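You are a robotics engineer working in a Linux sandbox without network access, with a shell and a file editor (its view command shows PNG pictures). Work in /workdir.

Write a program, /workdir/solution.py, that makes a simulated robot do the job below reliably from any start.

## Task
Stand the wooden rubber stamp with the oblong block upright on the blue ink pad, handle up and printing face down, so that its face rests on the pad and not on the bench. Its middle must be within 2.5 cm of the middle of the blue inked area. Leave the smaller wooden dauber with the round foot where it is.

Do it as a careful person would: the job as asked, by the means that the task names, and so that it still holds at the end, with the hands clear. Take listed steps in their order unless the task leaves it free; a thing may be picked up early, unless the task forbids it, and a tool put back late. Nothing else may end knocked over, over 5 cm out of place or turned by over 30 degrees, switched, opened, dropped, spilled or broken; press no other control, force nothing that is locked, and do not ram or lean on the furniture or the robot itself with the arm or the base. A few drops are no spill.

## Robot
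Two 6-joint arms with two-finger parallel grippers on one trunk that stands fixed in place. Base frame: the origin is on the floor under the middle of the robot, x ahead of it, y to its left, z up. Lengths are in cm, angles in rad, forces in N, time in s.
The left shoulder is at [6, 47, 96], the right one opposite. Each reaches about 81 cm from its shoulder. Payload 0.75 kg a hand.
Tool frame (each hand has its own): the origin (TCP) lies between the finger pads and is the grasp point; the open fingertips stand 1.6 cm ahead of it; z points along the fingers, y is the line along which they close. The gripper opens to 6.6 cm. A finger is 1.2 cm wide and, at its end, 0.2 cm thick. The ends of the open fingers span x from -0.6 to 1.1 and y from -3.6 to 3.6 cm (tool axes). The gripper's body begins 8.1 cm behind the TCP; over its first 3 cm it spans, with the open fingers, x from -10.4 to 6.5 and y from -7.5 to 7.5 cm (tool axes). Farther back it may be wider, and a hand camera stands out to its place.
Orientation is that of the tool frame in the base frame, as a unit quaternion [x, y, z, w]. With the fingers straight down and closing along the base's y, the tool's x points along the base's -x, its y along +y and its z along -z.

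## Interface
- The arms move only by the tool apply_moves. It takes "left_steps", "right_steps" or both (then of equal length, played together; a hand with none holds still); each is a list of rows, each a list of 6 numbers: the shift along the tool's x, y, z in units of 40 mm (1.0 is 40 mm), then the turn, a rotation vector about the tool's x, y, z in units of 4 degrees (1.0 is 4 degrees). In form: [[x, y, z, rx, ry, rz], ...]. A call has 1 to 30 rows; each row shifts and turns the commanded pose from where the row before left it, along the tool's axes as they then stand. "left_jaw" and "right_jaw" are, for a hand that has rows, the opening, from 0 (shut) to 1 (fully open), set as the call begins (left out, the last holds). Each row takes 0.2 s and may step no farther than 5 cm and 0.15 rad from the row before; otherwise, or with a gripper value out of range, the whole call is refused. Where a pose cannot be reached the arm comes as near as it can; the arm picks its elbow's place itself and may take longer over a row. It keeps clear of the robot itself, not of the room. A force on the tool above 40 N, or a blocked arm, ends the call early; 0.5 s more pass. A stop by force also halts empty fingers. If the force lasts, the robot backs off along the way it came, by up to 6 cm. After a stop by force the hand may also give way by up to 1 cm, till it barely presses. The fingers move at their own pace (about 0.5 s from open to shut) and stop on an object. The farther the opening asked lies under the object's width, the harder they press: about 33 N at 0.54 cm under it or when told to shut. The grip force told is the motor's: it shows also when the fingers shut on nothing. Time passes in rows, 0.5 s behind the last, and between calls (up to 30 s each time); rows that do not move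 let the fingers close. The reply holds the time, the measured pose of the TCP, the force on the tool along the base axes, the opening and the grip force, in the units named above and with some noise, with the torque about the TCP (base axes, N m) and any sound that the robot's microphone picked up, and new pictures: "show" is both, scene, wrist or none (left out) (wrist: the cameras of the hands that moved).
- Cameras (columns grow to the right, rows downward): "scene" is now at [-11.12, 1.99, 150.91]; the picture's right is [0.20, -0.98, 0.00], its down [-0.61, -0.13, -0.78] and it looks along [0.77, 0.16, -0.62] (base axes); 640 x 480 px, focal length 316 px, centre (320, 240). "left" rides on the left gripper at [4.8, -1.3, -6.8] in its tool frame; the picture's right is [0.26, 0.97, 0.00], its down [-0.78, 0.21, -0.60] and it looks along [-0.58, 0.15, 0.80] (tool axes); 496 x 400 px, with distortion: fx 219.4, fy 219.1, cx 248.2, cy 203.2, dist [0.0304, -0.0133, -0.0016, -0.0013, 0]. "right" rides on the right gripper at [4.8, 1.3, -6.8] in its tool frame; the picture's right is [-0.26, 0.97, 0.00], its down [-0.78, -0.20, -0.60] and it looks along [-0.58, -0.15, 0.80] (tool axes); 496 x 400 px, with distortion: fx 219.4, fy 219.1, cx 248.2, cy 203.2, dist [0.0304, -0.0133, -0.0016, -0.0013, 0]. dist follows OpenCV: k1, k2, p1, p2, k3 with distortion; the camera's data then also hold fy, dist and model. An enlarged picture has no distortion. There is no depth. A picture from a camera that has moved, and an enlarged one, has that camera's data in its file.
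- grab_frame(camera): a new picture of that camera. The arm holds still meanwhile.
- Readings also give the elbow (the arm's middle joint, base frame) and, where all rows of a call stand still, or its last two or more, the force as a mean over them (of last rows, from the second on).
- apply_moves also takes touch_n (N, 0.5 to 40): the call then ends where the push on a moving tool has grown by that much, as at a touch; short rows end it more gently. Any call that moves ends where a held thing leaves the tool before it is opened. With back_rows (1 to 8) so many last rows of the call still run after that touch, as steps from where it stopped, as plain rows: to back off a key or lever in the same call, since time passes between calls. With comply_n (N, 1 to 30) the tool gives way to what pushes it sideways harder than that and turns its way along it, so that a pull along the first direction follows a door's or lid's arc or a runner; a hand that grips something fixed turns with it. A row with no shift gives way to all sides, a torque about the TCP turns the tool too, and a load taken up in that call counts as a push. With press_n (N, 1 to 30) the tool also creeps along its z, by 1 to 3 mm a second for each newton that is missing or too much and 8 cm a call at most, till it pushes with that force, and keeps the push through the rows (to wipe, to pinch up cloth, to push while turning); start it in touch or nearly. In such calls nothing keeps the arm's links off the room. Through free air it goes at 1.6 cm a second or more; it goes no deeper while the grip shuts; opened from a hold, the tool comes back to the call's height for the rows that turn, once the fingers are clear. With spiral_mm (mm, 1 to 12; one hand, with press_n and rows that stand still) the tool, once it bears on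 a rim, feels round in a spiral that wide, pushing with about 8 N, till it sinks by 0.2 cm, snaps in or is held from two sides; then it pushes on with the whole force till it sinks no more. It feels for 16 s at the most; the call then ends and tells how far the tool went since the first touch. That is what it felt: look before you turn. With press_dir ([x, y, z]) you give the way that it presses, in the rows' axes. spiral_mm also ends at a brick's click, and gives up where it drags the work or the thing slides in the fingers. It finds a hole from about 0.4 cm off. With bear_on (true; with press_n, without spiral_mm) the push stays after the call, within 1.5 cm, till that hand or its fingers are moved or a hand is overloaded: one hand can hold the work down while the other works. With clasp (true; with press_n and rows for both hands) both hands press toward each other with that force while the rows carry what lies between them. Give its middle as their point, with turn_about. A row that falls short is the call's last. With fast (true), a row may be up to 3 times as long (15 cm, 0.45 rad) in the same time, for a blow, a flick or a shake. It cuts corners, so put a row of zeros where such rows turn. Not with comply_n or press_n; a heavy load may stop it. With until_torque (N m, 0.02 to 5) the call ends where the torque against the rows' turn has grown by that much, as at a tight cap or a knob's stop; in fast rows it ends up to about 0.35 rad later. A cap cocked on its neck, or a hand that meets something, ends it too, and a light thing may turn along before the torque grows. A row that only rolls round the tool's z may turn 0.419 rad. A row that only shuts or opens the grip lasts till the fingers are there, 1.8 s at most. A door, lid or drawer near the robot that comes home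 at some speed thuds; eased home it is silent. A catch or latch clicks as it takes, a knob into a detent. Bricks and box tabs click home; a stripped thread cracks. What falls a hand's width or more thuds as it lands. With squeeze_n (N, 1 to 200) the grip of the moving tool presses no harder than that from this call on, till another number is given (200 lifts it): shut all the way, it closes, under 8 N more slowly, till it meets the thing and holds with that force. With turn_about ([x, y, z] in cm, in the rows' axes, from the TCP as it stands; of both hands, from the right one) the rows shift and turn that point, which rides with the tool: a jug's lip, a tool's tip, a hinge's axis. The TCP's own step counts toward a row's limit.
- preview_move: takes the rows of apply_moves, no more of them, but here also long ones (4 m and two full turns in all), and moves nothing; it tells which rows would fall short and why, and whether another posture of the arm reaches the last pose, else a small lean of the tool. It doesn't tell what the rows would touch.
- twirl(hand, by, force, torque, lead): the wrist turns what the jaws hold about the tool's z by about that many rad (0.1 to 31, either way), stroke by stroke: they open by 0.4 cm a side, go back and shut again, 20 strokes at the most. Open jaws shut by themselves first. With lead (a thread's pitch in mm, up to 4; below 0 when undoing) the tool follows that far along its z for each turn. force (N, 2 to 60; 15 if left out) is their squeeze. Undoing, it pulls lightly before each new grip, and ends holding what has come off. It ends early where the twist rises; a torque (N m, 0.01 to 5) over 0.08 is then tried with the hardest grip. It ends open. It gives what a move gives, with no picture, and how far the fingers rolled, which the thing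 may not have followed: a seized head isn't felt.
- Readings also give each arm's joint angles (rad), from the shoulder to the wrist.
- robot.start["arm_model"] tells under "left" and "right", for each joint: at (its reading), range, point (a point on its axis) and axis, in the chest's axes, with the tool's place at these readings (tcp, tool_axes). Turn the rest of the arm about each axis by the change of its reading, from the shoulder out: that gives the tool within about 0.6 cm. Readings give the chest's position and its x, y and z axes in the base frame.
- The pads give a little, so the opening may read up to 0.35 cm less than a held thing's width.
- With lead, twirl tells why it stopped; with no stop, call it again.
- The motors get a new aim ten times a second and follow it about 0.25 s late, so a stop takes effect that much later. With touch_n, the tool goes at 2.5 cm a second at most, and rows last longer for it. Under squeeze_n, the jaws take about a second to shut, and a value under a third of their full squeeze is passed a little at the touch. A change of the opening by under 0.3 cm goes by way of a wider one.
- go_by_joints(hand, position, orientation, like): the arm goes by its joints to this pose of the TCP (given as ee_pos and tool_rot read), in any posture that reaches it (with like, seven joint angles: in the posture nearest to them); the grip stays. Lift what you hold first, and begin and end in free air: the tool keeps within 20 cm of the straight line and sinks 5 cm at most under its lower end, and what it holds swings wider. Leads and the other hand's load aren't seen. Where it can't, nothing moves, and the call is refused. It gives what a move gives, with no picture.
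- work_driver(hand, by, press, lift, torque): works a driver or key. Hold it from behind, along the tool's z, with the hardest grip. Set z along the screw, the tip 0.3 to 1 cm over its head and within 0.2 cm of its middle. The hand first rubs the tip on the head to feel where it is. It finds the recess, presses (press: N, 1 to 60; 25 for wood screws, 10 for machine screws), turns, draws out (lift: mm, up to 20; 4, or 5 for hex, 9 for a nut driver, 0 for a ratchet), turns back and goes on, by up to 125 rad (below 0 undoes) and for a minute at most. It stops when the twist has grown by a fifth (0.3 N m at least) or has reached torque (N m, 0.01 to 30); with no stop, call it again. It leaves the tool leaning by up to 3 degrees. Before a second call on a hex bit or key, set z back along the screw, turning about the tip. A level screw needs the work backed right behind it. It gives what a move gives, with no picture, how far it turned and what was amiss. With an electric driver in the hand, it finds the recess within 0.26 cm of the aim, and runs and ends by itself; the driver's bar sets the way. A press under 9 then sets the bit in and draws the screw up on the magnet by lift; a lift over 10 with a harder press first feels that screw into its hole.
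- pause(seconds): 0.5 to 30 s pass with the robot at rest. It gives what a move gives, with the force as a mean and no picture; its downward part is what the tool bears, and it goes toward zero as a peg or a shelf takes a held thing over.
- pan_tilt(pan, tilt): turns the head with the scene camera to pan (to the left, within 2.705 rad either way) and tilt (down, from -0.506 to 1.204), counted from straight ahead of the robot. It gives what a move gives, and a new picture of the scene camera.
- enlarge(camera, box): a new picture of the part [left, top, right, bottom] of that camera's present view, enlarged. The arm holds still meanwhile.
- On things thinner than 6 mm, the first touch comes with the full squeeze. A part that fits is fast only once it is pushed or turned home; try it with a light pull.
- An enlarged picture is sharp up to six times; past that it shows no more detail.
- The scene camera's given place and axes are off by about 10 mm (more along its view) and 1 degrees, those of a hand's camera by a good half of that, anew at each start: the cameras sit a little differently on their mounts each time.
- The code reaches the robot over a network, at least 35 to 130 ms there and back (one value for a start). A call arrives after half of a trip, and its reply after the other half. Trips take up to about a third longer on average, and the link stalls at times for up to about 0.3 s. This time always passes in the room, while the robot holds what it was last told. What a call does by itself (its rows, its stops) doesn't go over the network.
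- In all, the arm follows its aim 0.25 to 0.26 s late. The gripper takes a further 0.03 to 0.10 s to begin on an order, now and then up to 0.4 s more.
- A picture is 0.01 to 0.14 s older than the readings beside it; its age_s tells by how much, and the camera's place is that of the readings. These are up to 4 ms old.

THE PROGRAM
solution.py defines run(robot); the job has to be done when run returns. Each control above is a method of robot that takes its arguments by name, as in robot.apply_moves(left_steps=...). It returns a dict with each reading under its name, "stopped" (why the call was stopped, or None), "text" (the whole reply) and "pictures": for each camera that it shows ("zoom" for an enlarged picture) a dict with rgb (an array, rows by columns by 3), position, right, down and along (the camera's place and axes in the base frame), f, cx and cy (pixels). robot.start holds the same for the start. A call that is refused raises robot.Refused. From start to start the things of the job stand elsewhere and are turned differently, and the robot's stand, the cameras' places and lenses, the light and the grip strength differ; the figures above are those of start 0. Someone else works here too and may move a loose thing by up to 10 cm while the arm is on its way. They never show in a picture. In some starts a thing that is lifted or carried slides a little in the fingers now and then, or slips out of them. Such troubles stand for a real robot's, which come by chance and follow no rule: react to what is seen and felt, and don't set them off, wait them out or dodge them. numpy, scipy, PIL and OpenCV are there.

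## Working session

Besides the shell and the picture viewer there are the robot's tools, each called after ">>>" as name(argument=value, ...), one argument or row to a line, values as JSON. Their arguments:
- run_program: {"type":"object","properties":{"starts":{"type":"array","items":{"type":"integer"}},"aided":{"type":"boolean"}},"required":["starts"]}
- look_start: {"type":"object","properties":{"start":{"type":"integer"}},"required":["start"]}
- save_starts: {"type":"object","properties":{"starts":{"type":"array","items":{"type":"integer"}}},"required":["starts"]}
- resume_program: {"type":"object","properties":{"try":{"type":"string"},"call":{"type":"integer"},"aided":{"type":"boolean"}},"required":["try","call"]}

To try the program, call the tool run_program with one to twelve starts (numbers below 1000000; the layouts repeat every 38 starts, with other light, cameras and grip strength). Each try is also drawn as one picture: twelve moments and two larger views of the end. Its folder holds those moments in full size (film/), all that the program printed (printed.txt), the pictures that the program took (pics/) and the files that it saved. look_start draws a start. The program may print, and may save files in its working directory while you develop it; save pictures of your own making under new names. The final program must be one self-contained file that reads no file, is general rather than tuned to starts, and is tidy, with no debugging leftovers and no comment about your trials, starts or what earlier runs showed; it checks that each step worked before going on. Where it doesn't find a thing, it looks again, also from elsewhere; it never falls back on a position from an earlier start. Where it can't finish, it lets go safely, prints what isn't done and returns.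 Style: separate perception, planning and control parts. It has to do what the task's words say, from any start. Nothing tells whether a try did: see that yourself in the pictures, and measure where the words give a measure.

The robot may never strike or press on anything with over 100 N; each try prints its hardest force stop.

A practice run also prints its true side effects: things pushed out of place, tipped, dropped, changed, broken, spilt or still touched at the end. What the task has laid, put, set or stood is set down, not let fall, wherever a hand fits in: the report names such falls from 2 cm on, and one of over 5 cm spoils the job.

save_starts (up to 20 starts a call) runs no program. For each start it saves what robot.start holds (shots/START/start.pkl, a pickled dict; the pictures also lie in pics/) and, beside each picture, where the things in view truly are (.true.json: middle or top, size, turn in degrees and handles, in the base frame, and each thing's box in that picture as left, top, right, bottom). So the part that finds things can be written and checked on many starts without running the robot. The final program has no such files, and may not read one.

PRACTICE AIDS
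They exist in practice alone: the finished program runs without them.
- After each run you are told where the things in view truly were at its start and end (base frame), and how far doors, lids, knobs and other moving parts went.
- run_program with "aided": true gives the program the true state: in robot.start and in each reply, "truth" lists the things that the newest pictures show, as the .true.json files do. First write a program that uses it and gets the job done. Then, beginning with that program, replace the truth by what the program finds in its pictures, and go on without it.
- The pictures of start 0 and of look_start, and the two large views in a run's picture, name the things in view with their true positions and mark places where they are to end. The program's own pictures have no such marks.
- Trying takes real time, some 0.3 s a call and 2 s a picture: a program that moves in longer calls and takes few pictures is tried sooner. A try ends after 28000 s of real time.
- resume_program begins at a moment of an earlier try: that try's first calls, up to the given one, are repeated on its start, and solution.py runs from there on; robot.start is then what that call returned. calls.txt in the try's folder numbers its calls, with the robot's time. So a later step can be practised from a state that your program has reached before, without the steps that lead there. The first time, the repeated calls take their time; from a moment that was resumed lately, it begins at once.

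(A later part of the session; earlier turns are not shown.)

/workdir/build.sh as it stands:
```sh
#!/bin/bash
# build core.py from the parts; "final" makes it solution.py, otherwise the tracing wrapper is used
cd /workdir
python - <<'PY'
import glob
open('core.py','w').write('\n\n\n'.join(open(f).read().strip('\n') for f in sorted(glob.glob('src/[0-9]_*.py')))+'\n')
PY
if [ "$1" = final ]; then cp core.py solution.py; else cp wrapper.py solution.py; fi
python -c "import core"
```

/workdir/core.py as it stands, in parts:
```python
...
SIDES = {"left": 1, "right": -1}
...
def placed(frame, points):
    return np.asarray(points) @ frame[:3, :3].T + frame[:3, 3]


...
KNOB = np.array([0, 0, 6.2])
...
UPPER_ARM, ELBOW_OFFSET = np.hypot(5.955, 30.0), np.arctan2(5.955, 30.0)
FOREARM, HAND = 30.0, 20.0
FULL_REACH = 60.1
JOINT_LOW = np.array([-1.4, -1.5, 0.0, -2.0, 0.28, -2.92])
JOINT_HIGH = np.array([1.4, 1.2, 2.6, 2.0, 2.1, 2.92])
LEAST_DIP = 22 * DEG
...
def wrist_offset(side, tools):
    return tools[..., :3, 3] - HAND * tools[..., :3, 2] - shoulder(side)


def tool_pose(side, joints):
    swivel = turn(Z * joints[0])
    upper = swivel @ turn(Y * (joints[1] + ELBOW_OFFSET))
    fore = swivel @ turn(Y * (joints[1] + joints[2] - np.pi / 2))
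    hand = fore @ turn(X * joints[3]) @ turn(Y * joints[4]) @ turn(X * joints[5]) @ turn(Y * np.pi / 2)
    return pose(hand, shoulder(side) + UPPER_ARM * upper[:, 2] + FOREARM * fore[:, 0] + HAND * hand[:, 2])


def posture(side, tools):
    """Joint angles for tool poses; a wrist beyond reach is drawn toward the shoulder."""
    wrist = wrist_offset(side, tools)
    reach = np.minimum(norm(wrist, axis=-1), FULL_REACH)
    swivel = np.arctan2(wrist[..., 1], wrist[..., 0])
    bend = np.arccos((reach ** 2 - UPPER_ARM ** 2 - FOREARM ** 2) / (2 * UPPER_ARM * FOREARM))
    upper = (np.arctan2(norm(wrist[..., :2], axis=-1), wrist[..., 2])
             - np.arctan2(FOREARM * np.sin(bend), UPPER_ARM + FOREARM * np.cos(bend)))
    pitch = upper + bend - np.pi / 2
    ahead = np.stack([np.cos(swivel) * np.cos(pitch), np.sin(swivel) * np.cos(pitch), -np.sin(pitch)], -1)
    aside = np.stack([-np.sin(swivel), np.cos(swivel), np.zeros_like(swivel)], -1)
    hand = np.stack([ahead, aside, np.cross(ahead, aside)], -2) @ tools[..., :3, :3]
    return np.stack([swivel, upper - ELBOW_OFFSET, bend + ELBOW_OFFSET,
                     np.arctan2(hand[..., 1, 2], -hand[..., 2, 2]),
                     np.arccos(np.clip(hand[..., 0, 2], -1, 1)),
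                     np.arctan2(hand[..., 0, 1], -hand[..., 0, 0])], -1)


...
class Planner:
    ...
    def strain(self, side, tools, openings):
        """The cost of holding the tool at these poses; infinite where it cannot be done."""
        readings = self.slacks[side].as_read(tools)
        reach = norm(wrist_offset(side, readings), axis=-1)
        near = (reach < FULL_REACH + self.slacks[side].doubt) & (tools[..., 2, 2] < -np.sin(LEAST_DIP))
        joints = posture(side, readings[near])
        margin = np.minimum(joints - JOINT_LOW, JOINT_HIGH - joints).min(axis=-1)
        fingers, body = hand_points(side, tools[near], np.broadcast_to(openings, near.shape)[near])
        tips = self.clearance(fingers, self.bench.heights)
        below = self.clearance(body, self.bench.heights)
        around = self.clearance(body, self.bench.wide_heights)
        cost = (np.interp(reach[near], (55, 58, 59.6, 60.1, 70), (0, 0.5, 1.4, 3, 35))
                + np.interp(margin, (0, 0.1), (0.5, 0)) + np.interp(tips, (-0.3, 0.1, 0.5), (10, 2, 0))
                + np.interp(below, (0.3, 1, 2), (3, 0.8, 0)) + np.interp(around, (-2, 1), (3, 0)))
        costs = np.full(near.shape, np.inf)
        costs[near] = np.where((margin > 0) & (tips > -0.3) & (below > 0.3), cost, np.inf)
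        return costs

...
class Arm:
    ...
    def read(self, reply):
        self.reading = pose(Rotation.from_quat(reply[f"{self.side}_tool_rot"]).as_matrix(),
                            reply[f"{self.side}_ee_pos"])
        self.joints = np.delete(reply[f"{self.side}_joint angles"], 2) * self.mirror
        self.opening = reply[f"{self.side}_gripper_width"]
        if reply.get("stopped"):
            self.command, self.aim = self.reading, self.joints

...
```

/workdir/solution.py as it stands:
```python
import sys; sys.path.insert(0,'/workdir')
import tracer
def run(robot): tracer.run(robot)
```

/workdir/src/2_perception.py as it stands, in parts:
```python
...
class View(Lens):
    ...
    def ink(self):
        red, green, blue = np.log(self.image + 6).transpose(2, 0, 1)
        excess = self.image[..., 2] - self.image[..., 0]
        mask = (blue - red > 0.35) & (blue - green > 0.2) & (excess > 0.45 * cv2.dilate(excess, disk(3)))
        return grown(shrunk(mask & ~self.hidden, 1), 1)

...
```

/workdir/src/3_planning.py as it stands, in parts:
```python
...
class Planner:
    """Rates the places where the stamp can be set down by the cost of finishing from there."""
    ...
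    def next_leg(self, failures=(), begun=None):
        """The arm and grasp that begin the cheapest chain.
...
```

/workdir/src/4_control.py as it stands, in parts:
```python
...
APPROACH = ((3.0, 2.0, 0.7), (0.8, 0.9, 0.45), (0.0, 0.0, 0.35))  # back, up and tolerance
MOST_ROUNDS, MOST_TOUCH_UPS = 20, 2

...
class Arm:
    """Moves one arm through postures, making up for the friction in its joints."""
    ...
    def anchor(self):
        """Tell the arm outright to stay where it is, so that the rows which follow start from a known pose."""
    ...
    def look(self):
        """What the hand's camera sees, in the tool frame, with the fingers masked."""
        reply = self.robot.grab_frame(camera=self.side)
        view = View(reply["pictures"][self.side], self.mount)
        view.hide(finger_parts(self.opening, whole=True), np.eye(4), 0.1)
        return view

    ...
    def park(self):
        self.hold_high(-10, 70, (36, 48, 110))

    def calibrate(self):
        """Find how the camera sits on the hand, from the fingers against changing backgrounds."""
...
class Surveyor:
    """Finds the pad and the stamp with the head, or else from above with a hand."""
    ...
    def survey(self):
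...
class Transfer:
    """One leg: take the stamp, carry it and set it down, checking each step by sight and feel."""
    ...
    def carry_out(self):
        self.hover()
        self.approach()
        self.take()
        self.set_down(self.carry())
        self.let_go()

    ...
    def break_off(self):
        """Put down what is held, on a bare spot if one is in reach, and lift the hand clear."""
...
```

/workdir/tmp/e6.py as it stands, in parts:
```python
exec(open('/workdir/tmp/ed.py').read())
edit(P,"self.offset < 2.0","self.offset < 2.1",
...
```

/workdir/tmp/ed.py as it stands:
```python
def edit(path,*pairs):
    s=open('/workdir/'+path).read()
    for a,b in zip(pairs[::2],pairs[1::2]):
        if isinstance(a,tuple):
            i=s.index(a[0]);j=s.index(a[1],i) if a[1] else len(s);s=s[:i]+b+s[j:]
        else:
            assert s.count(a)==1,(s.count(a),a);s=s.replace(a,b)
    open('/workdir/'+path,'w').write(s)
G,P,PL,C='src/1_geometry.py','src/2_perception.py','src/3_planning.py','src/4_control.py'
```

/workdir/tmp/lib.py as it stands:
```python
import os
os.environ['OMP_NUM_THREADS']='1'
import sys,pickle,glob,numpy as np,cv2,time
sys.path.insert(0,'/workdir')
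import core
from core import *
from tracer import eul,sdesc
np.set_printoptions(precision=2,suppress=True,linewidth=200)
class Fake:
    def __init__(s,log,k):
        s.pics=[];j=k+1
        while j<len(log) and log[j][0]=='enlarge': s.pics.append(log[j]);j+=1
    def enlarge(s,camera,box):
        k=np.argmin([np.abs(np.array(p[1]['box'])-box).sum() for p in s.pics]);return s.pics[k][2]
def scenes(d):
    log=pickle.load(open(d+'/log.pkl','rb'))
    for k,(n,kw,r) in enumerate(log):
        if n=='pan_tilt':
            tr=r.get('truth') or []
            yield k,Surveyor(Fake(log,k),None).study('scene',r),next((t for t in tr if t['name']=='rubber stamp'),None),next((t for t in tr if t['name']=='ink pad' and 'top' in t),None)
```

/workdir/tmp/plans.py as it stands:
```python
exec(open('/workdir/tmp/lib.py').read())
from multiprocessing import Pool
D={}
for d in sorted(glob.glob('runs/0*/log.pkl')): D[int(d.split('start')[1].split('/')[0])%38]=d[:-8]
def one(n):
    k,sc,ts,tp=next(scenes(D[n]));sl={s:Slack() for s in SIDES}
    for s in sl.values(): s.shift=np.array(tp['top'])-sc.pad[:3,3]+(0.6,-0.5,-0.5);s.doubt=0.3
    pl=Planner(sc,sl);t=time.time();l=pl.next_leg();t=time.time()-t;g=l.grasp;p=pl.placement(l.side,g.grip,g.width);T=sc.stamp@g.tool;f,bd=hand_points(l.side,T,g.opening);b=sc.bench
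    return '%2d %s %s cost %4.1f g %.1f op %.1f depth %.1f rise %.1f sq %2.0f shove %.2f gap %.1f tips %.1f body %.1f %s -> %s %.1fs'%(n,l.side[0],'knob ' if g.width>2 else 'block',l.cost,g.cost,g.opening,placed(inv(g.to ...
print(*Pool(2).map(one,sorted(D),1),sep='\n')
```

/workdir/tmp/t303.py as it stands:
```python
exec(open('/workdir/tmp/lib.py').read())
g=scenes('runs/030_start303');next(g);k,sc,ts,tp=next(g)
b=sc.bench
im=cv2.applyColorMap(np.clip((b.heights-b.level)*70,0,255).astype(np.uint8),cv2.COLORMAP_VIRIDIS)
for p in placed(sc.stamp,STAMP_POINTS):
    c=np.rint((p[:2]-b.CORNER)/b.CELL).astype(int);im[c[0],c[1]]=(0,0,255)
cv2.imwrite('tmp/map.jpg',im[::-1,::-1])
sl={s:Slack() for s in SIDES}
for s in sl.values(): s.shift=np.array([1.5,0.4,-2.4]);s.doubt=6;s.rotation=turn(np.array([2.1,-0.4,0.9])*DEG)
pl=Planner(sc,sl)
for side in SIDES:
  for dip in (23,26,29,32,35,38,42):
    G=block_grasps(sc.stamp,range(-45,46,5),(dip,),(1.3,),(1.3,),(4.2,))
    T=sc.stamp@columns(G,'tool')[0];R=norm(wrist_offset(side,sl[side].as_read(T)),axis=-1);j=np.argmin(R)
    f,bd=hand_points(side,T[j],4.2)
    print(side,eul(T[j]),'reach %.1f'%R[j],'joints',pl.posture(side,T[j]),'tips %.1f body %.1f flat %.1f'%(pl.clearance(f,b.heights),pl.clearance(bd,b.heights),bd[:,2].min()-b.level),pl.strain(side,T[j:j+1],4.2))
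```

View /workdir/tmp/m.jpg

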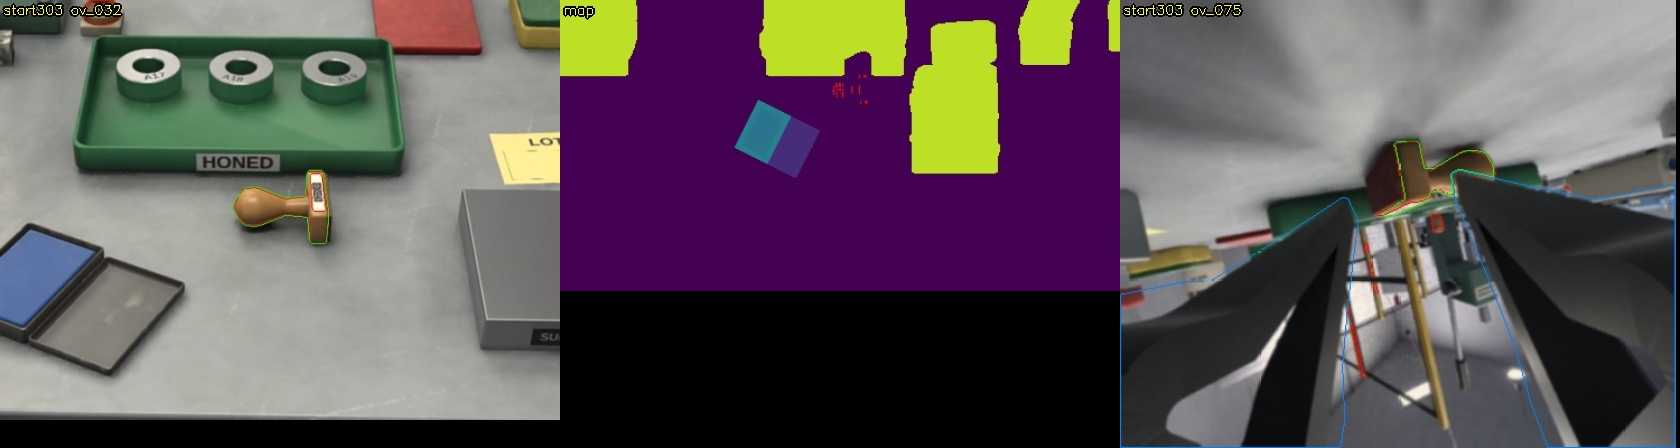

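```bash
cd /workdir && python - <<'EOF'
import pickle,glob,numpy as np
log=pickle.load(open('runs/030_start303/log.pkl','rb'))
m=log[0][2]['arm_model']
for s in ('left','right'):
    J=m[s]['joints'] if 'joints' in m[s] else m[s]
    print(s,[j['range'] for j in J] if isinstance(J,list) else J)
print(log[70][2]['text'][:1500])
EOF
grep -h 'out of reach' runs/0[12]*/trace.txt runs/03*/trace.txt | sed 's/.*\[.*out of reach/out of reach/' | cut -c1-260 | head -12
```

```text
left {'at': [1.04545, 0.28658, 0.0, 0.917, 0.00122, 1.95093, 1.04214], 'range': [[-3.05433, 3.05433], [-1.81514, 1.22173], [0.0, 0.0], [0.03491, 3.10669], [-3.05433, 3.05433], [-1.8326, 2.19911], [-3.05433, 3.05433]], 'point': [[6.0, 47.0, -4.8], [6.0, 47.0, 0.0], [6.0, 47.0, 0.0], [13.12, 34.72, 27.09], [22.48, 18.57, 34.27], [27.16, 10.5, 37.86], [27.08, 10.61, 27.39]], 'axis': [[0.0, 0.0, -1.0], [0.8651, 0.5015, 0.0], [0.0, 0.0, 0.0], [0.8651, 0.5015, 0.0], [-0.4681, 0.8075, -0.3589], [0.8654, 0.5011, -0.0012], [0.0076, -0.0107, 0.9999]], 'slides': [False, False, False, False, False, False, False], 'tcp': [27.02, 10.71, 17.89], 'tool_axes': [[-1.0, 0.003, 0.0068], [0.003, 0.9999, 0.0107], [-0.0068, 0.0107, -0.9999]]}
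right {'at': [1.04214, 0.18815, 0.0, 1.05889, 0.0, 1.90503, 1.04196], 'range': [[-3.05433, 3.05433], [-1.81514, 1.22173], [0.0, 0.0], [0.03491, 3.10669], [-3.05433, 3.05433], [-1.8326, 2.19911], [-3.05433, 3.05433]], 'point': [[6.0, -47.0, -4.81], [6.0, -47.0, 0.0], [6.0, -47.0, 0.0], [11.78, -37.1, 28.36], [21.34, -20.73, 34.72], [26.12, -12.54, 37.9], [26.07, -12.64, 27.42]], 'axis': [[0.0, 0.0, 1.0], [-0.8635, 0.5043, 0.0], [0.0, 0.0, 0.0], [-0.8635, 0.5043, 0.0], [0.4781, 0.8187, 0.3181], [-0.8635, 0.5043, 0.0], [-0.0053, -0.0091, -0.9999]], 'slides': [False, False, False, False, False, False, False], 'tcp': [26.03, -12.72, 17.92], 'tool_axes': [[-1.0, 0.0006, 0.0045], [0.0006, 1.0, -0.0091], [-0.0045, -0.0091, -0.9999]]}
clock: 111.3
left_ee_pos: [35.7, 48.21, 110.08]
left_tool_rot: [0.085, 0.98, -0.016, 0.178]
left_ft_force: [0.8, -0.8, -0.4]
left_torque: [-0.01, 0.02, 0.03]
left_gripper_width: 6.59
left_finger_force: 0.0
left_joint angles: [-0.106, -0.424, 0.0, 1.895, 0.101, 1.326, -0.288]
left_elbow: [-0.89, 46.3, 125.79]
right_ee_pos: [70.34, -6.87, 88.65]
right_tool_rot: [-0.215, 0.869, 0.124, 0.427]
right_ft_force: [-16.8, -10.7, 3.6]
right_torque: [-0.27, 0.38, -0.04]
right_gripper_width: 4.2
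right_finger_force: 0.1
right_joint angles: [0.565, 1.173, 0.0, 0.447, -0.056, 0.602, 0.11]
right_elbow: [31.31, -30.9, 102.21]
right joints allow a turn about the tool's z of: [2.967, -3.142]
chest position: [0.01, 0.0, 95.99]
chest axes: [[1.0, 0.0, 0.0], [0.0, 1.0, 0.0], [0.0, 0.0, 1.0]]
head pan, tilt: [0.028, 0.752]
stops so far: 2, the hardest at 40 N
out of reach, approached as far as the arm can: row 1 (row 1: joint 2 at its end (1 is at the shoulder); short by 1.0 cm and 0.017 rad)']
out of reach, approached as far as the arm can: row 1 (row 1: joint 2 at its end (1 is at the shoulder); short by 1.0 cm and 0.087 rad)']
```

```bash
cd /workdir && python tmp/plans.py > tmp/plans_before.txt 2>&1; cp -r src tmp/src_v30; python - <<'EOF'
exec(open('/workdir/tmp/ed.py').read())
edit(PL,
'FULL_REACH = 60.1\n','SHOULDER_STOP = 1.205\n',
'JOINT_HIGH = np.array([1.4, 1.2,','JOINT_HIGH = np.array([1.4, 1.21,',
'''def tool_pose(side''','''def zenith(vectors):
    return np.arctan2(norm(vectors[..., :2], axis=-1), vectors[..., 2])


def overreach(wrist):
    """How far the wrist lies beyond reach; the elbow keeps a little bend, and more where the shoulder stops."""
    slant = np.clip(zenith(wrist) - SHOULDER_STOP - ELBOW_OFFSET, 0.125, 1.2)
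    return norm(wrist, axis=-1) - UPPER_ARM * np.cos(slant) - np.sqrt(FOREARM ** 2 - (UPPER_ARM * np.sin(slant)) ** 2)


def tool_pose(side''',
'reach = np.minimum(norm(wrist, axis=-1), FULL_REACH)','reach = norm(wrist, axis=-1) - np.maximum(overreach(wrist), 0)',
'''    upper = (np.arctan2(norm(wrist[..., :2], axis=-1), wrist[..., 2])
             - np.arctan2(FOREARM * np.sin(bend), UPPER_ARM + FOREARM * np.cos(bend)))
''','''    upper = zenith(wrist) - np.arctan2(FOREARM * np.sin(bend), UPPER_ARM + FOREARM * np.cos(bend))
''',
'''        reach = norm(wrist_offset(side, readings), axis=-1)
        near = (reach < FULL_REACH + self.slacks[side].doubt) &''','''        beyond = overreach(wrist_offset(side, readings))
        near = (beyond < self.slacks[side].doubt) &''',
'np.interp(reach[near], (55, 58, 59.6, 60.1, 70),','np.interp(beyond[near], (-5, -2, -0.5, 0, 10),')
EOF
./build.sh && awk 'length>120' core.py; grep -n FULL_REACH core.py; python tmp/plans.py > tmp/plans_after.txt 2>&1; diff <(sed 's/ [0-9.]*s$//;s/cost *[0-9.]* //' tmp/plans_before.txt) <(sed 's/ [0-9.]*s$//;s/cost *[0-9.]* //' tmp/plans_after.txt); sed -i 's/^for side in SIDES:/l=pl.next_leg();print(l.side,l.cost,eul(sc.stamp@l.grasp.tool),l.grasp.pinch)\nfor side in ():/' tmp/t303.py; python tmp/t303.py
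```

```text
18c18
< 17 r block g 0.2 op 4.2 depth 0.4 rise 0.2 sq  0 shove 0.00 gap 0.7 tips 0.5 body 2.5  az1 dip46 roll0 -> relay
---
> 17 r block g 0.2 op 4.2 depth 0.4 rise 0.2 sq  0 shove 0.00 gap 0.6 tips 0.5 body 2.4  az1 dip42 roll0 -> relay
29c29
< 28 r block g 0.6 op 4.2 depth 0.4 rise 0.6 sq  0 shove 0.00 gap 0.5 tips 0.8 body 2.2  az8 dip37 roll3 -> relay
---
> 28 r block g 0.6 op 4.2 depth 0.4 rise 0.6 sq  0 shove 0.00 gap 0.6 tips 0.7 body 2.9  az9 dip41 roll3 -> relay
36c36
< 35 l knob  g 1.2 op 5.2 depth 0.5 rise -0.0 sq  0 shove 0.00 gap 0.9 tips 0.5 body 1.7  az-65 dip38 roll-0 -> PAD
---
> 35 l knob  g 0.7 op 5.2 depth 0.5 rise -0.0 sq  0 shove 0.00 gap 1.0 tips 0.5 body 1.7  az-70 dip38 roll0 -> PAD
right 21.323603632674335 [71.76 -5.36 89.65] az28 dip29 roll-0 [-2.5  -1.    0.82]
```

>>> resume_program(
  try="030_start303",
  call=28,
  aided=true,
)

```text
start 303: the program ran to its end; ended at 527 s after 375 calls; force stops 33, the hardest at 40 N; side effects: none; picture: runs/031_start303/film.png
truly, at the start (base frame, cm): rubber stamp middle [67.0, -3.3, 86.6], turned 0.0 degrees; ink pad top [66.2, 18.3, 86.4], turned 153.0 degrees
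truly, at the end (base frame, cm): rubber stamp middle [75.1, -0.9, 86.6], turned 2.0 degrees; ink pad top [66.2, 18.3, 86.4], turned 153.0 degrees
Starting over: the hand does not get to the stamp.
Starting over: the hand does not get to the stamp.
Starting over: the hand does not get to the stamp.
Starting over: the hand does not get to the stamp.
Starting over: the hand does not get to the stamp.
Starting over: the hand does not get to the stamp.
Starting over: the hand does not get to the stamp.
Starting over: the hand does not get to the stamp.
Starting over: the hand does not get to the stamp.
Starting over: the hand does not get to the stamp.
Not done: the stamp could not be stood on the middle of the ink pad.
```

```bash
cd /workdir && grep -vE 'planner|ANCHOR' runs/031_start303/trace.txt | cut -c1-150 | sed -n 12,66p; python - <<'EOF'
import re,glob
t=open('/workdir/runs/031_start303/trace.txt').read()
print([re.findall(r'track#(\d+) stamp match \S+ at (\[.*?\])',s)[-1] for s in t.split('PRINT Starting')[:-1]])
EOF
```

```text
      #10 t62.7 r rows10 p[37.8, -45.98, 109.97] F[13  1 10] w6.59/0 
        err [-0.2   0.02 -0.03] dq [  2 -12  14  -3  -9  -2] way [0 0 1 1 0 0] lag [ 5 22  2 -5  3  0]
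  mount [ 0.13 -0.29  0.19]
      #12 t64.4 r rows5 p[36.0, -48.05, 110.16] F[12  0  7] w6.59/0 
        err [ 0.   -0.05  0.16] dq [-5 -4 -1  6 -1 -1] way [0 0 1 1 1 0] lag [ 0 18  1  0 -4 -1]
  pad match 0.974 [65.49 17.62 87.86] yaw 154
  STAMP match 0.884 mid [74.85 -1.82 88.09] yaw 3 tilt 90 roll 0
  LEG right block cost 16.2 (grasp 3.3) open 4.2 [71.85 -5.36 89.59] az28 dip29 roll-0 -> relay [60.67 -6.82 89.59] az15 dip29 roll0 [0.7s]
  -- hover
      #18 t74.7 r rows27 p[64.06, -9.33, 94.97] F[-15 -13   3] w4.20/0 
        err [-0.04  0.09 -0.47] dq [ 1  9 -3  6  1 -6] way [1 1 0 0 0 1] lag [-3  9 15  7  4 -6]
    track#19 stamp match 0.830 at [ 0.1   2.7  18.34] jump [ 0.97 -1.01  2.76] twist [-0.28 -3.06  0.59]
    slack [ 1.85 -0.26 -2.95] [ 1.6  -1.93 -0.03]
  LEG none
  -- approach
      #20 t77.0 r rows4 p[64.08, -9.26, 95.03] F[-13 -12   4] w4.20/0 
      #21 t80.9 r rows17 p[71.22, -6.76, 89.96] F[-29 -22   3] w4.20/0 
        err [-0.15  0.08 -0.13] dq [  1   1  -3  19   9 -21] way [0 1 0 1 1 0] lag [  1  10  12  19   5 -20]
    track#22 stamp match 0.887 at [-0.22  4.38  9.03] jump [-0.46  0.74 -0.31] twist [-1.52  1.96  0.36]
    slack [ 1.69  0.3  -2.26] [ 1.6  -0.82  0.56]
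      #23 t82.3 r rows3 p[71.24, -6.32, 90.7] F[-31 -23   2] w4.20/0 
        err [ 0.03 -0.04 -0.09] dq [-1  4 -6 -4  3  7] way [1 1 0 1 1 0] lag [ -4  14   6  15   7 -13]
    track#24 stamp match 0.900 at [0.57 3.97 9.06] jump [ 0.16  0.09 -0.19] twist [-0.51  0.91  0.56]
    slack [ 1.52  0.24 -2.26] [ 1.72 -0.25  0.65]
      #25 t84.2 r rows6 p[71.96, -6.06, 89.02] F[7 6 6] w4.20/0 
        err [ 0.07 -0.07  0.43] dq [  0  -4  -2 -11   1   7] way [0 1 1 1 0 0] lag [ 1 10  0  4  5 -6]
    track#26 stamp match 0.878 at [-0.6   4.09  7.44] jump [-0.04  0.06 -0.17] twist [0.33 2.06 0.43]
    slack [ 1.37  0.28 -1.98] [1.55 0.19 0.55]
      #27 t85.7 r rows3 p[71.74, -5.87, 88.52] F[-20 -15   2] w4.20/0 
        err [-0.06  0.05 -0.34] dq [  1   1   9   1 -12  -1] way [1 1 0 1 1 0] lag [-3 11 15  5 -5 -7]
    track#28 stamp match 0.875 at [-1.31  3.89  7.65] jump [-0.03  0.08  0.4 ] twist [-1.61  1.11  0.01]
    slack [ 1.83  0.44 -2.1 ] [1.59 0.49 0.87]
      #29 t87.2 r rows4 p[71.74, -6.01, 88.54] F[-2 -1  0] w4.20/0 
        err [-0.09  0.02 -0.19] dq [  3   3  -2 -10   5  10] way [0 0 0 1 1 0] lag [ 3 21 14 -5  0  3]
    track#30 stamp match 0.865 at [-1.44  4.02  7.7 ] jump [ 0.02  0.09 -0.06] twist [-1.3   0.74  0.18]
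    slack [ 1.86  0.44 -2.08] [1.67 0.71 1.1 ]
      #31 t88.8 r rows4 p[71.83, -6.12, 88.53] F[1 2 0] w4.20/0 
        err [ 0.01 -0.07 -0.21] dq [ 0  3  0 -7 -3  9] way [0 0 0 1 1 0] lag [  3  24  14 -12  -2  11]
    track#32 stamp match 0.874 at [-1.34  4.16  7.66] jump [ 0.08  0.11 -0.09] twist [-0.75  0.74  0.21]
    slack [ 1.78  0.45 -2.07] [1.7  0.92 1.23]
PRINT Starting over: the hand does not get to the stamp.
  -- break_off
  -- let_go
      #33 t90.3 r rows4 p[71.84, -6.13, 88.51] F[1 1 0] w4.20/0 
      #34 t91.9 r rows5 p[71.88, -6.11, 88.77] F[-8 -6 -7] w4.20/0 
        err [-0.16 -0.1  -2.28] dq [  0  37 -17   7  16  -5] way [0 0 0 1 1 0] lag [ 3 56 -3 -5 14  6]
      #35 t93.4 r rows5 p[72.01, -6.12, 90.29] F[20 14 -5] w4.20/0 
        err [-0.01 -0.13 -0.64] dq [-2  6  7  0 -5 -5] way [0 0 0 1 1 0] lag [ 1 56  4 -5  9  1]
      #36 t94.7 r rows3 p[72.08, -6.08, 90.96] F[14 10  2] w4.20/0 ['stops so far: 1, the hardest at 40 N', 'stopped in row 3 (right hand): the force 
      #38 t96.4 r rows2 p[72.08, -6.16, 90.59] F[-29 -22   2] w4.20/0 ['stops so far: 1, the hardest at 40 N']
        err [-0.   -0.04 -0.35] dq [ 0  6  1 -8 -4  0] way [0 1 0 0 1 0] lag [ 1 17  5 -1  5  1]
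      #39 t97.4 r rows7 p[71.48, -6.35, 91.15] F[-31 -21  -1] w4.20/0 ['stops so far: 2, the hardest at 40 N', 'stopped in row 3 (right hand): the for
      #41 t99.2 r rows7 p[71.05, -6.54, 90.66] F[-32 -22   1] w4.20/0 ['stops so far: 3, the hardest at 40 N', 'stopped in row 3 (right hand): the for
      #43 t101.1 r rows6 p[70.63, -6.88, 90.78] F[-31 -21   0] w4.20/0 ['stops so far: 4, the hardest at 40 N', 'stopped in row 3 (right hand): the fo
      #45 t102.9 r rows5 p[70.03, -7.18, 91.18] F[-26 -18   0] w4.20/0 ['stops so far: 5, the hardest at 40 N', 'stopped in row 3 (right hand): the fo
[('32', '[-1.34  4.16  7.66]'), ('76', '[-2.69  4.11  7.47]'), ('116', '[-1.45  3.95  7.88]'), ('156', '[-1.37  3.88  7.87]'), ('188', '[-1.31  4.41  7.5 ]'), ('216', '[-1.54  3.03  7.8 ]'), ('244', '[-1.56  3.29  7.66]'), ('276', '[-2.51  3.98  7.87]'), ('326', '[-0.77  4.59  7.14]'), ('364', '[-0.98  4.51  7.08]')]
```

```bash
cd /workdir && python - <<'EOF'
exec(open('/workdir/tmp/ed.py').read())
edit(C,
'MOST_ROUNDS, MOST_TOUCH_UPS = 20, 2','MOST_ROUNDS, MOST_TOUCH_UPS, MOST_DEAD_ENDS = 18, 2, 4',
('def run(robot):',None),
'''class Job:
    """Looks, plans and moves the stamp by one leg, over and over till it stands where it should."""

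    def __init__(self, robot):
        self.arms = {side: Arm(robot, side) for side in SIDES}
        self.slacks = {side: arm.slack for side, arm in self.arms.items()}
        self.surveyor = Surveyor(robot, self.arms)
        self.failures, self.dead_ends, self.pad_confirmed = [], 0, False

    def work(self):
        """Gives the scene as it was last seen."""
        for arm in self.arms.values():
            arm.anchor()
            arm.calibrate()
            arm.park()
        scene, touch_ups = self.surveyor.survey(), 0
        for _ in range(MOST_ROUNDS):
            if scene is None or scene.done or (scene.standing and touch_ups == MOST_TOUCH_UPS):
                break
            touch_ups += scene.standing
            transfer = self.plan(scene)
            if transfer is None:
                print("No grasp of the stamp is within reach.")
                break
            self.attempt(transfer)
            before, scene = scene, self.surveyor.survey()
            unmoved = scene and norm(placed(scene.stamp, KNOB) - placed(before.stamp, KNOB)) < 1.5
            self.failures = self.failures + [transfer.leg] if unmoved else []
        return scene

    def plan(self, scene):
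        """The next transfer. If none seems in reach, the head may have misjudged, so a hand goes to look."""
        while self.dead_ends <= MOST_DEAD_ENDS:
            planner = Planner(scene, self.slacks)
            leg = planner.next_leg(self.failures)
            if leg:
                return Transfer(self.arms, planner, leg, self.failures, self.pad_confirmed)
            self.dead_ends += 1
            for slack in self.slacks.values():
                slack.doubt += 2
        return None

    def attempt(self, transfer):
        try:
            transfer.carry_out()
        except Setback as setback:
            print(f"Starting over: {setback}.")
            transfer.break_off()
            self.pad_confirmed |= isinstance(setback, PadMissed)  # by the head, in the survey that follows
        transfer.arm.park()


def run(robot):
    scene = Job(robot).work()
    if scene is None:
        print("Not done: the stamp or the ink pad is nowhere to be seen.")
    elif scene.standing:
        print(f"Done: the stamp stands on the pad, {scene.offset:.1f} cm from the middle of the ink.")
    else:
        print("Not done: the stamp could not be stood on the middle of the ink pad.")
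''')
EOF
./build.sh final && awk 'length>120' solution.py; python - <<'EOF'
import ast,re,builtins,symtable
s=open('/workdir/solution.py').read();t=ast.parse(s)
names=set()
for n in ast.walk(t):
    if isinstance(n,(ast.FunctionDef,ast.ClassDef)): names.add(n.name)
    if isinstance(n,ast.Name) and isinstance(n.ctx,ast.Store): names.add(n.id)
    if isinstance(n,ast.Attribute) and isinstance(n.ctx,ast.Store): names.add(n.attr)
    if isinstance(n,ast.alias): names.add((n.asname or n.name))
print('used once',[n for n in names if len(re.findall(r'\b%s\b'%n,s))<2])
top=symtable.symtable(s,'s','exec');G={x.get_name() for x in top.get_symbols() if x.is_assigned() or x.is_imported() or x.is_namespace()}
def walk(tb):
    for x in tb.get_symbols():
        if x.is_global() and x.get_name() not in G and not hasattr(builtins,x.get_name()): print('undefined',tb.get_name(),x.get_name())
    for c in tb.get_children(): walk(c)
walk(top)
for f in ast.walk(t):
    if isinstance(f,ast.FunctionDef):
        st={n.id for n in ast.walk(f) if isinstance(n,ast.Name) and isinstance(n.ctx,ast.Store)}|{a.arg for a in f.args.args}
        ld={n.id for n in ast.walk(f) if isinstance(n,ast.Name) and isinstance(n.ctx,ast.Load)}
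        if st-ld-{'_','self'}: print('unused',f.name,st-ld-{'_','self'})
EOF
grep -nE 'truth|open\(|imwrite|pickle|tracer' solution.py; wc -l solution.py; md5sum solution.py
```

```text
used once []
1460 solution.py
8d507a10b24912bf9a88eb0e2e2d4c81  solution.py
```

>>> run_program(
  starts=[500,501],
)

```text
start 500: the program ran to its end; ended at 119 s after 79 calls; force stops 0; side effects: none; picture: runs/032_start500/film.png
truly, at the start (base frame, cm): rubber stamp middle [57.0, 14.0, 86.6], turned 0.0 degrees; ink pad top [63.4, 26.2, 86.4], turned 9.0 degrees; surface plate middle [58.0, -6.0, 86.5], turned -90.0 degrees
truly, at the end (base frame, cm): rubber stamp middle [63.3, 25.9, 90.3], turned 15.0 degrees; ink pad top [63.4, 26.4, 86.4], turned 8.0 degrees; ink pad middle [62.9, 29.9, 85.8], turned 8.0 degrees
Starting over: the stamp is not where it was.
Starting over: the stamp is not where it was.
Done: the stamp stands on the pad, 0.5 cm from the middle of the ink.

start 501: the program ran to its end; ended at 145 s after 109 calls; force stops 0; side effects: none; picture: runs/032_start501/film.png
truly, at the start (base frame, cm): rubber stamp middle [59.8, 10.5, 86.6], turned -39.0 degrees; ink pad top [59.9, 21.4, 86.4], turned 129.0 degrees; surface plate middle [59.4, -6.0, 86.5], turned -90.0 degrees; ink pad middle [57.1, 19.2, 85.8], turned 129.0 degrees
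truly, at the end (base frame, cm): rubber stamp middle [59.5, 21.6, 90.3], turned -62.0 degrees; ink pad top [59.9, 21.4, 86.4], turned 129.0 degrees; ink pad middle [57.1, 19.2, 85.8], turned 129.0 degrees
Done: the stamp stands on the pad, 0.3 cm from the middle of the ink.
```

```bash
cd /workdir && md5sum solution.py && wc -l solution.py && ls runs | tail -5 && ls runs/032_* | head -30
```

```text
8d507a10b24912bf9a88eb0e2e2d4c81  solution.py
1460 solution.py
030_start309
030_start310
031_start303
032_start500
032_start501
runs/032_start500:
calls.txt
film
film.png
pics
printed.txt
solution.py

runs/032_start501:
calls.txt
film
film.png
pics
printed.txt
solution.py
```

>>> run_program(
  starts=[502,503,504,505,506,507,508,509,510,511,512,513],
)

```text
start 502: the program ran to its end; ended at 169 s after 113 calls; force stops 0; side effects: none; picture: runs/033_start502/film.png
truly, at the start (base frame, cm): rubber stamp middle [62.0, -6.0, 86.6], turned 0.0 degrees; ink pad top [61.2, 15.4, 86.4], turned -179.0 degrees; ink pad middle [61.3, 11.8, 85.8], turned -179.0 degrees
truly, at the end (base frame, cm): rubber stamp middle [61.0, 15.3, 90.3], turned -163.0 degrees; ink pad top [61.2, 15.4, 86.4], turned -179.0 degrees; surface plate middle [63.0, -26.0, 86.5], turned -90.0 degrees
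truly, parts that move: pulse button slides from 0 (shut) to 4 (open) mm: -0 at the start, -0 to -0 on the way, -0 at the end
Starting over: the stamp is not where it was.
Done: the stamp stands on the pad, 0.1 cm from the middle of the ink.

start 503: the program ran to its end; ended at 86 s after 61 calls; force stops 0; side effects: none; picture: runs/033_start503/film.png
truly, at the start (base frame, cm): rubber stamp middle [62.0, 2.3, 86.6], turned 0.0 degrees; ink pad top [67.3, 11.9, 86.4], turned 85.0 degrees
truly, at the end (base frame, cm): rubber stamp middle [67.0, 12.4, 90.3], turned -103.0 degrees; ink pad top [66.9, 11.9, 86.4], turned 84.0 degrees
Done: the stamp stands on the pad, 0.6 cm from the middle of the ink.

start 504: the program ran to its end; ended at 174 s after 120 calls; force stops 3, the hardest at 40 N; side effects: none; picture: runs/033_start504/film.png
truly, at the start (base frame, cm): rubber stamp middle [65.3, -5.9, 86.6], turned 0.0 degrees; ink pad top [64.1, 17.3, 86.4], turned 77.0 degrees
truly, at the end (base frame, cm): rubber stamp middle [64.1, 17.6, 90.3], turned -98.0 degrees; ink pad top [64.1, 17.3, 86.4], turned 77.0 degrees
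truly, parts that move: pulse button slides from 0 (shut) to 4 (open) mm: -0 at the start, -0 to -0 on the way, -0 at the end
Starting over: the stamp is not where it was.
Done: the stamp stands on the pad, 0.6 cm from the middle of the ink.

start 505: the program ran to its end; ended at 144 s after 96 calls; force stops 0; side effects: none; picture: runs/033_start505/film.png
truly, at the start (base frame, cm): rubber stamp middle [64.6, -6.0, 86.6], turned 0.0 degrees; ink pad top [65.0, 11.6, 86.4], turned -71.0 degrees
truly, at the end (base frame, cm): rubber stamp middle [65.0, 12.0, 90.3], turned -95.0 degrees; ink pad top [65.0, 11.6, 86.4], turned -71.0 degrees; surface plate middle [65.6, -26.0, 86.5], turned -90.0 degrees
Done: the stamp stands on the pad, 0.5 cm from the middle of the ink.

start 506: the program ran to its end; ended at 172 s after 109 calls; force stops 1, the hardest at 40 N; side effects: none; picture: runs/033_start506/film.png
truly, at the start (base frame, cm): rubber stamp middle [58.2, -11.0, 86.6], turned 0.0 degrees; ink pad top [58.1, 9.3, 86.4], turned -163.0 degrees; ink pad middle [59.2, 5.9, 85.8], turned -163.0 degrees
truly, at the end (base frame, cm): rubber stamp middle [57.7, 9.4, 90.3], turned -146.0 degrees; ink pad top [58.1, 9.3, 86.4], turned -163.0 degrees; surface plate middle [59.2, -31.0, 86.5], turned -90.0 degrees
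Starting over: the stamp is not where it was.
Done: the stamp stands on the pad, 0.3 cm from the middle of the ink.

start 507: the program ran to its end; ended at 178 s after 124 calls; force stops 0; side effects: none; picture: runs/033_start507/film.png
truly, at the start (base frame, cm): rubber stamp middle [67.0, -5.0, 86.8], turned 1.0 degrees; ink pad top [59.8, -2.4, 86.4], turned -77.0 degrees
truly, at the end (base frame, cm): rubber stamp middle [59.5, -2.2, 90.3], turned 107.0 degrees; ink pad top [59.9, -1.8, 86.4], turned -79.0 degrees
truly, parts that move: vice jaw slides from 0 (shut) to 80 (open) mm: -0 at the start, -0 to -0 on the way, -0 at the end; vice screw bar turns from 0 (shut) to 200 (open) degrees: -0 at the start, -0 to -0 on the way, -0 at the end
Starting over: the stamp slipped out of the fingers.
Done: the stamp stands on the pad, 0.4 cm from the middle of the ink.

start 508: the program ran to its end; ended at 88 s after 60 calls; force stops 0; side effects: none; picture: runs/033_start508/film.png
truly, at the start (base frame, cm): rubber stamp middle [56.6, -4.5, 87.6], turned -1.0 degrees; ink pad top [56.8, -2.0, 86.4], turned -12.0 degrees; surface plate middle [57.6, -26.0, 86.5], turned -90.0 degrees
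truly, at the end (base frame, cm): rubber stamp middle [57.1, -1.8, 90.3], turned -102.0 degrees; ink pad top [57.1, -1.8, 86.4], turned -11.0 degrees; surface plate middle [57.6, -26.0, 86.5], turned -90.0 degrees
Done: the stamp stands on the pad, 0.3 cm from the middle of the ink.

start 509: the program ran to its end; ended at 86 s after 62 calls; force stops 0; side effects: none; picture: runs/033_start509/film.png
truly, at the start (base frame, cm): rubber stamp middle [57.4, -6.0, 86.6], turned 0.0 degrees; ink pad top [55.6, 14.0, 86.4], turned 156.0 degrees; ink pad middle [54.1, 10.7, 85.8], turned 156.0 degrees; surface plate middle [58.4, -26.0, 86.5], turned -90.0 degrees
truly, at the end (base frame, cm): rubber stamp middle [55.4, 14.7, 90.3], turned -44.0 degrees; ink pad top [55.6, 14.0, 86.4], turned 156.0 degrees; surface plate middle [58.4, -26.0, 86.5], turned -90.0 degrees
Done: the stamp stands on the pad, 0.7 cm from the middle of the ink.

start 510: the program ran to its end; ended at 156 s after 115 calls; force stops 0; side effects: none; picture: runs/033_start510/film.png
truly, at the start (base frame, cm): rubber stamp middle [58.0, -13.2, 86.8], turned -4.0 degrees; ink pad top [52.1, -3.9, 86.4], turned -129.0 degrees; ink pad middle [54.9, -6.2, 85.8], turned -129.0 degrees; surface plate middle [58.4, -26.0, 86.5], turned -90.0 degrees
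truly, at the end (base frame, cm): rubber stamp middle [52.1, -4.0, 90.3], turned -108.0 degrees; ink pad top [52.1, -3.9, 86.4], turned -129.0 degrees; surface plate middle [58.4, -26.0, 86.5], turned -90.0 degrees
truly, parts that move: vice jaw slides from 0 (shut) to 80 (open) mm: -0 at the start, -0 to -0 on the way, -0 at the end; vice screw bar turns from 0 (shut) to 200 (open) degrees: -0 at the start, -0 to -0 on the way, -0 at the end
Done: the stamp stands on the pad, 0.3 cm from the middle of the ink.

start 511: the program ran to its end; ended at 228 s after 139 calls; force stops 0; side effects: none; picture: runs/033_start511/film.png
truly, at the start (base frame, cm): rubber stamp middle [57.2, -11.8, 86.6], turned 1.0 degrees; ink pad top [56.6, -2.0, 86.4], turned -99.0 degrees; surface plate middle [58.2, -31.0, 86.5], turned -90.0 degrees; ink pad middle [60.2, -2.6, 85.8], turned -99.0 degrees
truly, at the end (base frame, cm): rubber stamp middle [56.5, -2.9, 90.3], turned -85.0 degrees; ink pad top [56.6, -2.0, 86.4], turned -99.0 degrees; surface plate middle [58.2, -31.0, 86.5], turned -90.0 degrees
truly, parts that move: vice jaw slides from 0 (shut) to 80 (open) mm: -0 at the start, -0 to -0 on the way, -0 at the end; vice screw bar turns from 0 (shut) to 200 (open) degrees: -0 at the start, -0 to -0 on the way, -0 at the end
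Starting over: the stamp is not where it was.
Done: the stamp stands on the pad, 0.9 cm from the middle of the ink.

start 512: the program ran to its end; ended at 127 s after 77 calls; force stops 0; side effects: none; picture: runs/033_start512/film.png
truly, at the start (base frame, cm): rubber stamp middle [69.1, -1.0, 86.6], turned 0.0 degrees; ink pad top [66.8, 16.8, 86.4], turned -148.0 degrees
truly, at the end (base frame, cm): rubber stamp middle [67.1, 17.5, 90.3], turned -134.0 degrees; ink pad top [66.8, 16.8, 86.4], turned -148.0 degrees
Starting over: the stamp is not where it was.
Done: the stamp stands on the pad, 0.9 cm from the middle of the ink.

start 513: the program ran to its end; ended at 470 s after 258 calls; force stops 0; side effects: ink pad was pushed out of place; picture: runs/033_start513/film.png
truly, at the start (base frame, cm): rubber stamp middle [61.8, -1.7, 86.8], turned 4.0 degrees; ink pad top [56.3, 1.8, 86.4], turned -87.0 degrees; ink pad middle [59.9, 2.0, 85.8], turned -87.0 degrees
truly, at the end (base frame, cm): rubber stamp middle [58.6, -44.5, 87.8], turned 68.0 degrees; ink pad top [54.1, -39.9, 87.5], turned -57.0 degrees; ink pad middle [57.2, -37.8, 87.4], turned -57.0 degrees; surface plate middle [63.0, -22.3, 86.5], turned -90.0 degrees
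truly, parts that move: vice jaw slides from 0 (shut) to 80 (open) mm: -0 at the start, -0 to -0 on the way, -0 at the end; vice screw bar turns from 0 (shut) to 200 (open) degrees: -0 at the start, -0 to -0 on the way, -0 at the end
Starting over: the stamp is not where it was.
Starting over: the stamp is not where it was.
Starting over: the stamp is not where it was.
Starting over: the stamp is not where it was.
Starting over: the stamp is not where it was.
Starting over: the stamp is not where it was.
Starting over: the stamp is not where it was.
Starting over: the stamp is not where it was.
Starting over: the stamp is not where it was.
Starting over: the stamp is not where it was.
Starting over: the stamp is not where it was.
Starting over: the stamp is not where it was.
Starting over: the stamp is not where it was.
Starting over: the stamp is not where it was.
Starting over: the stamp is not where it was.
Starting over: the stamp is not where it was.
Starting over: the stamp is not where it was.
Not done: the stamp could not be stood on the middle of the ink pad.
```

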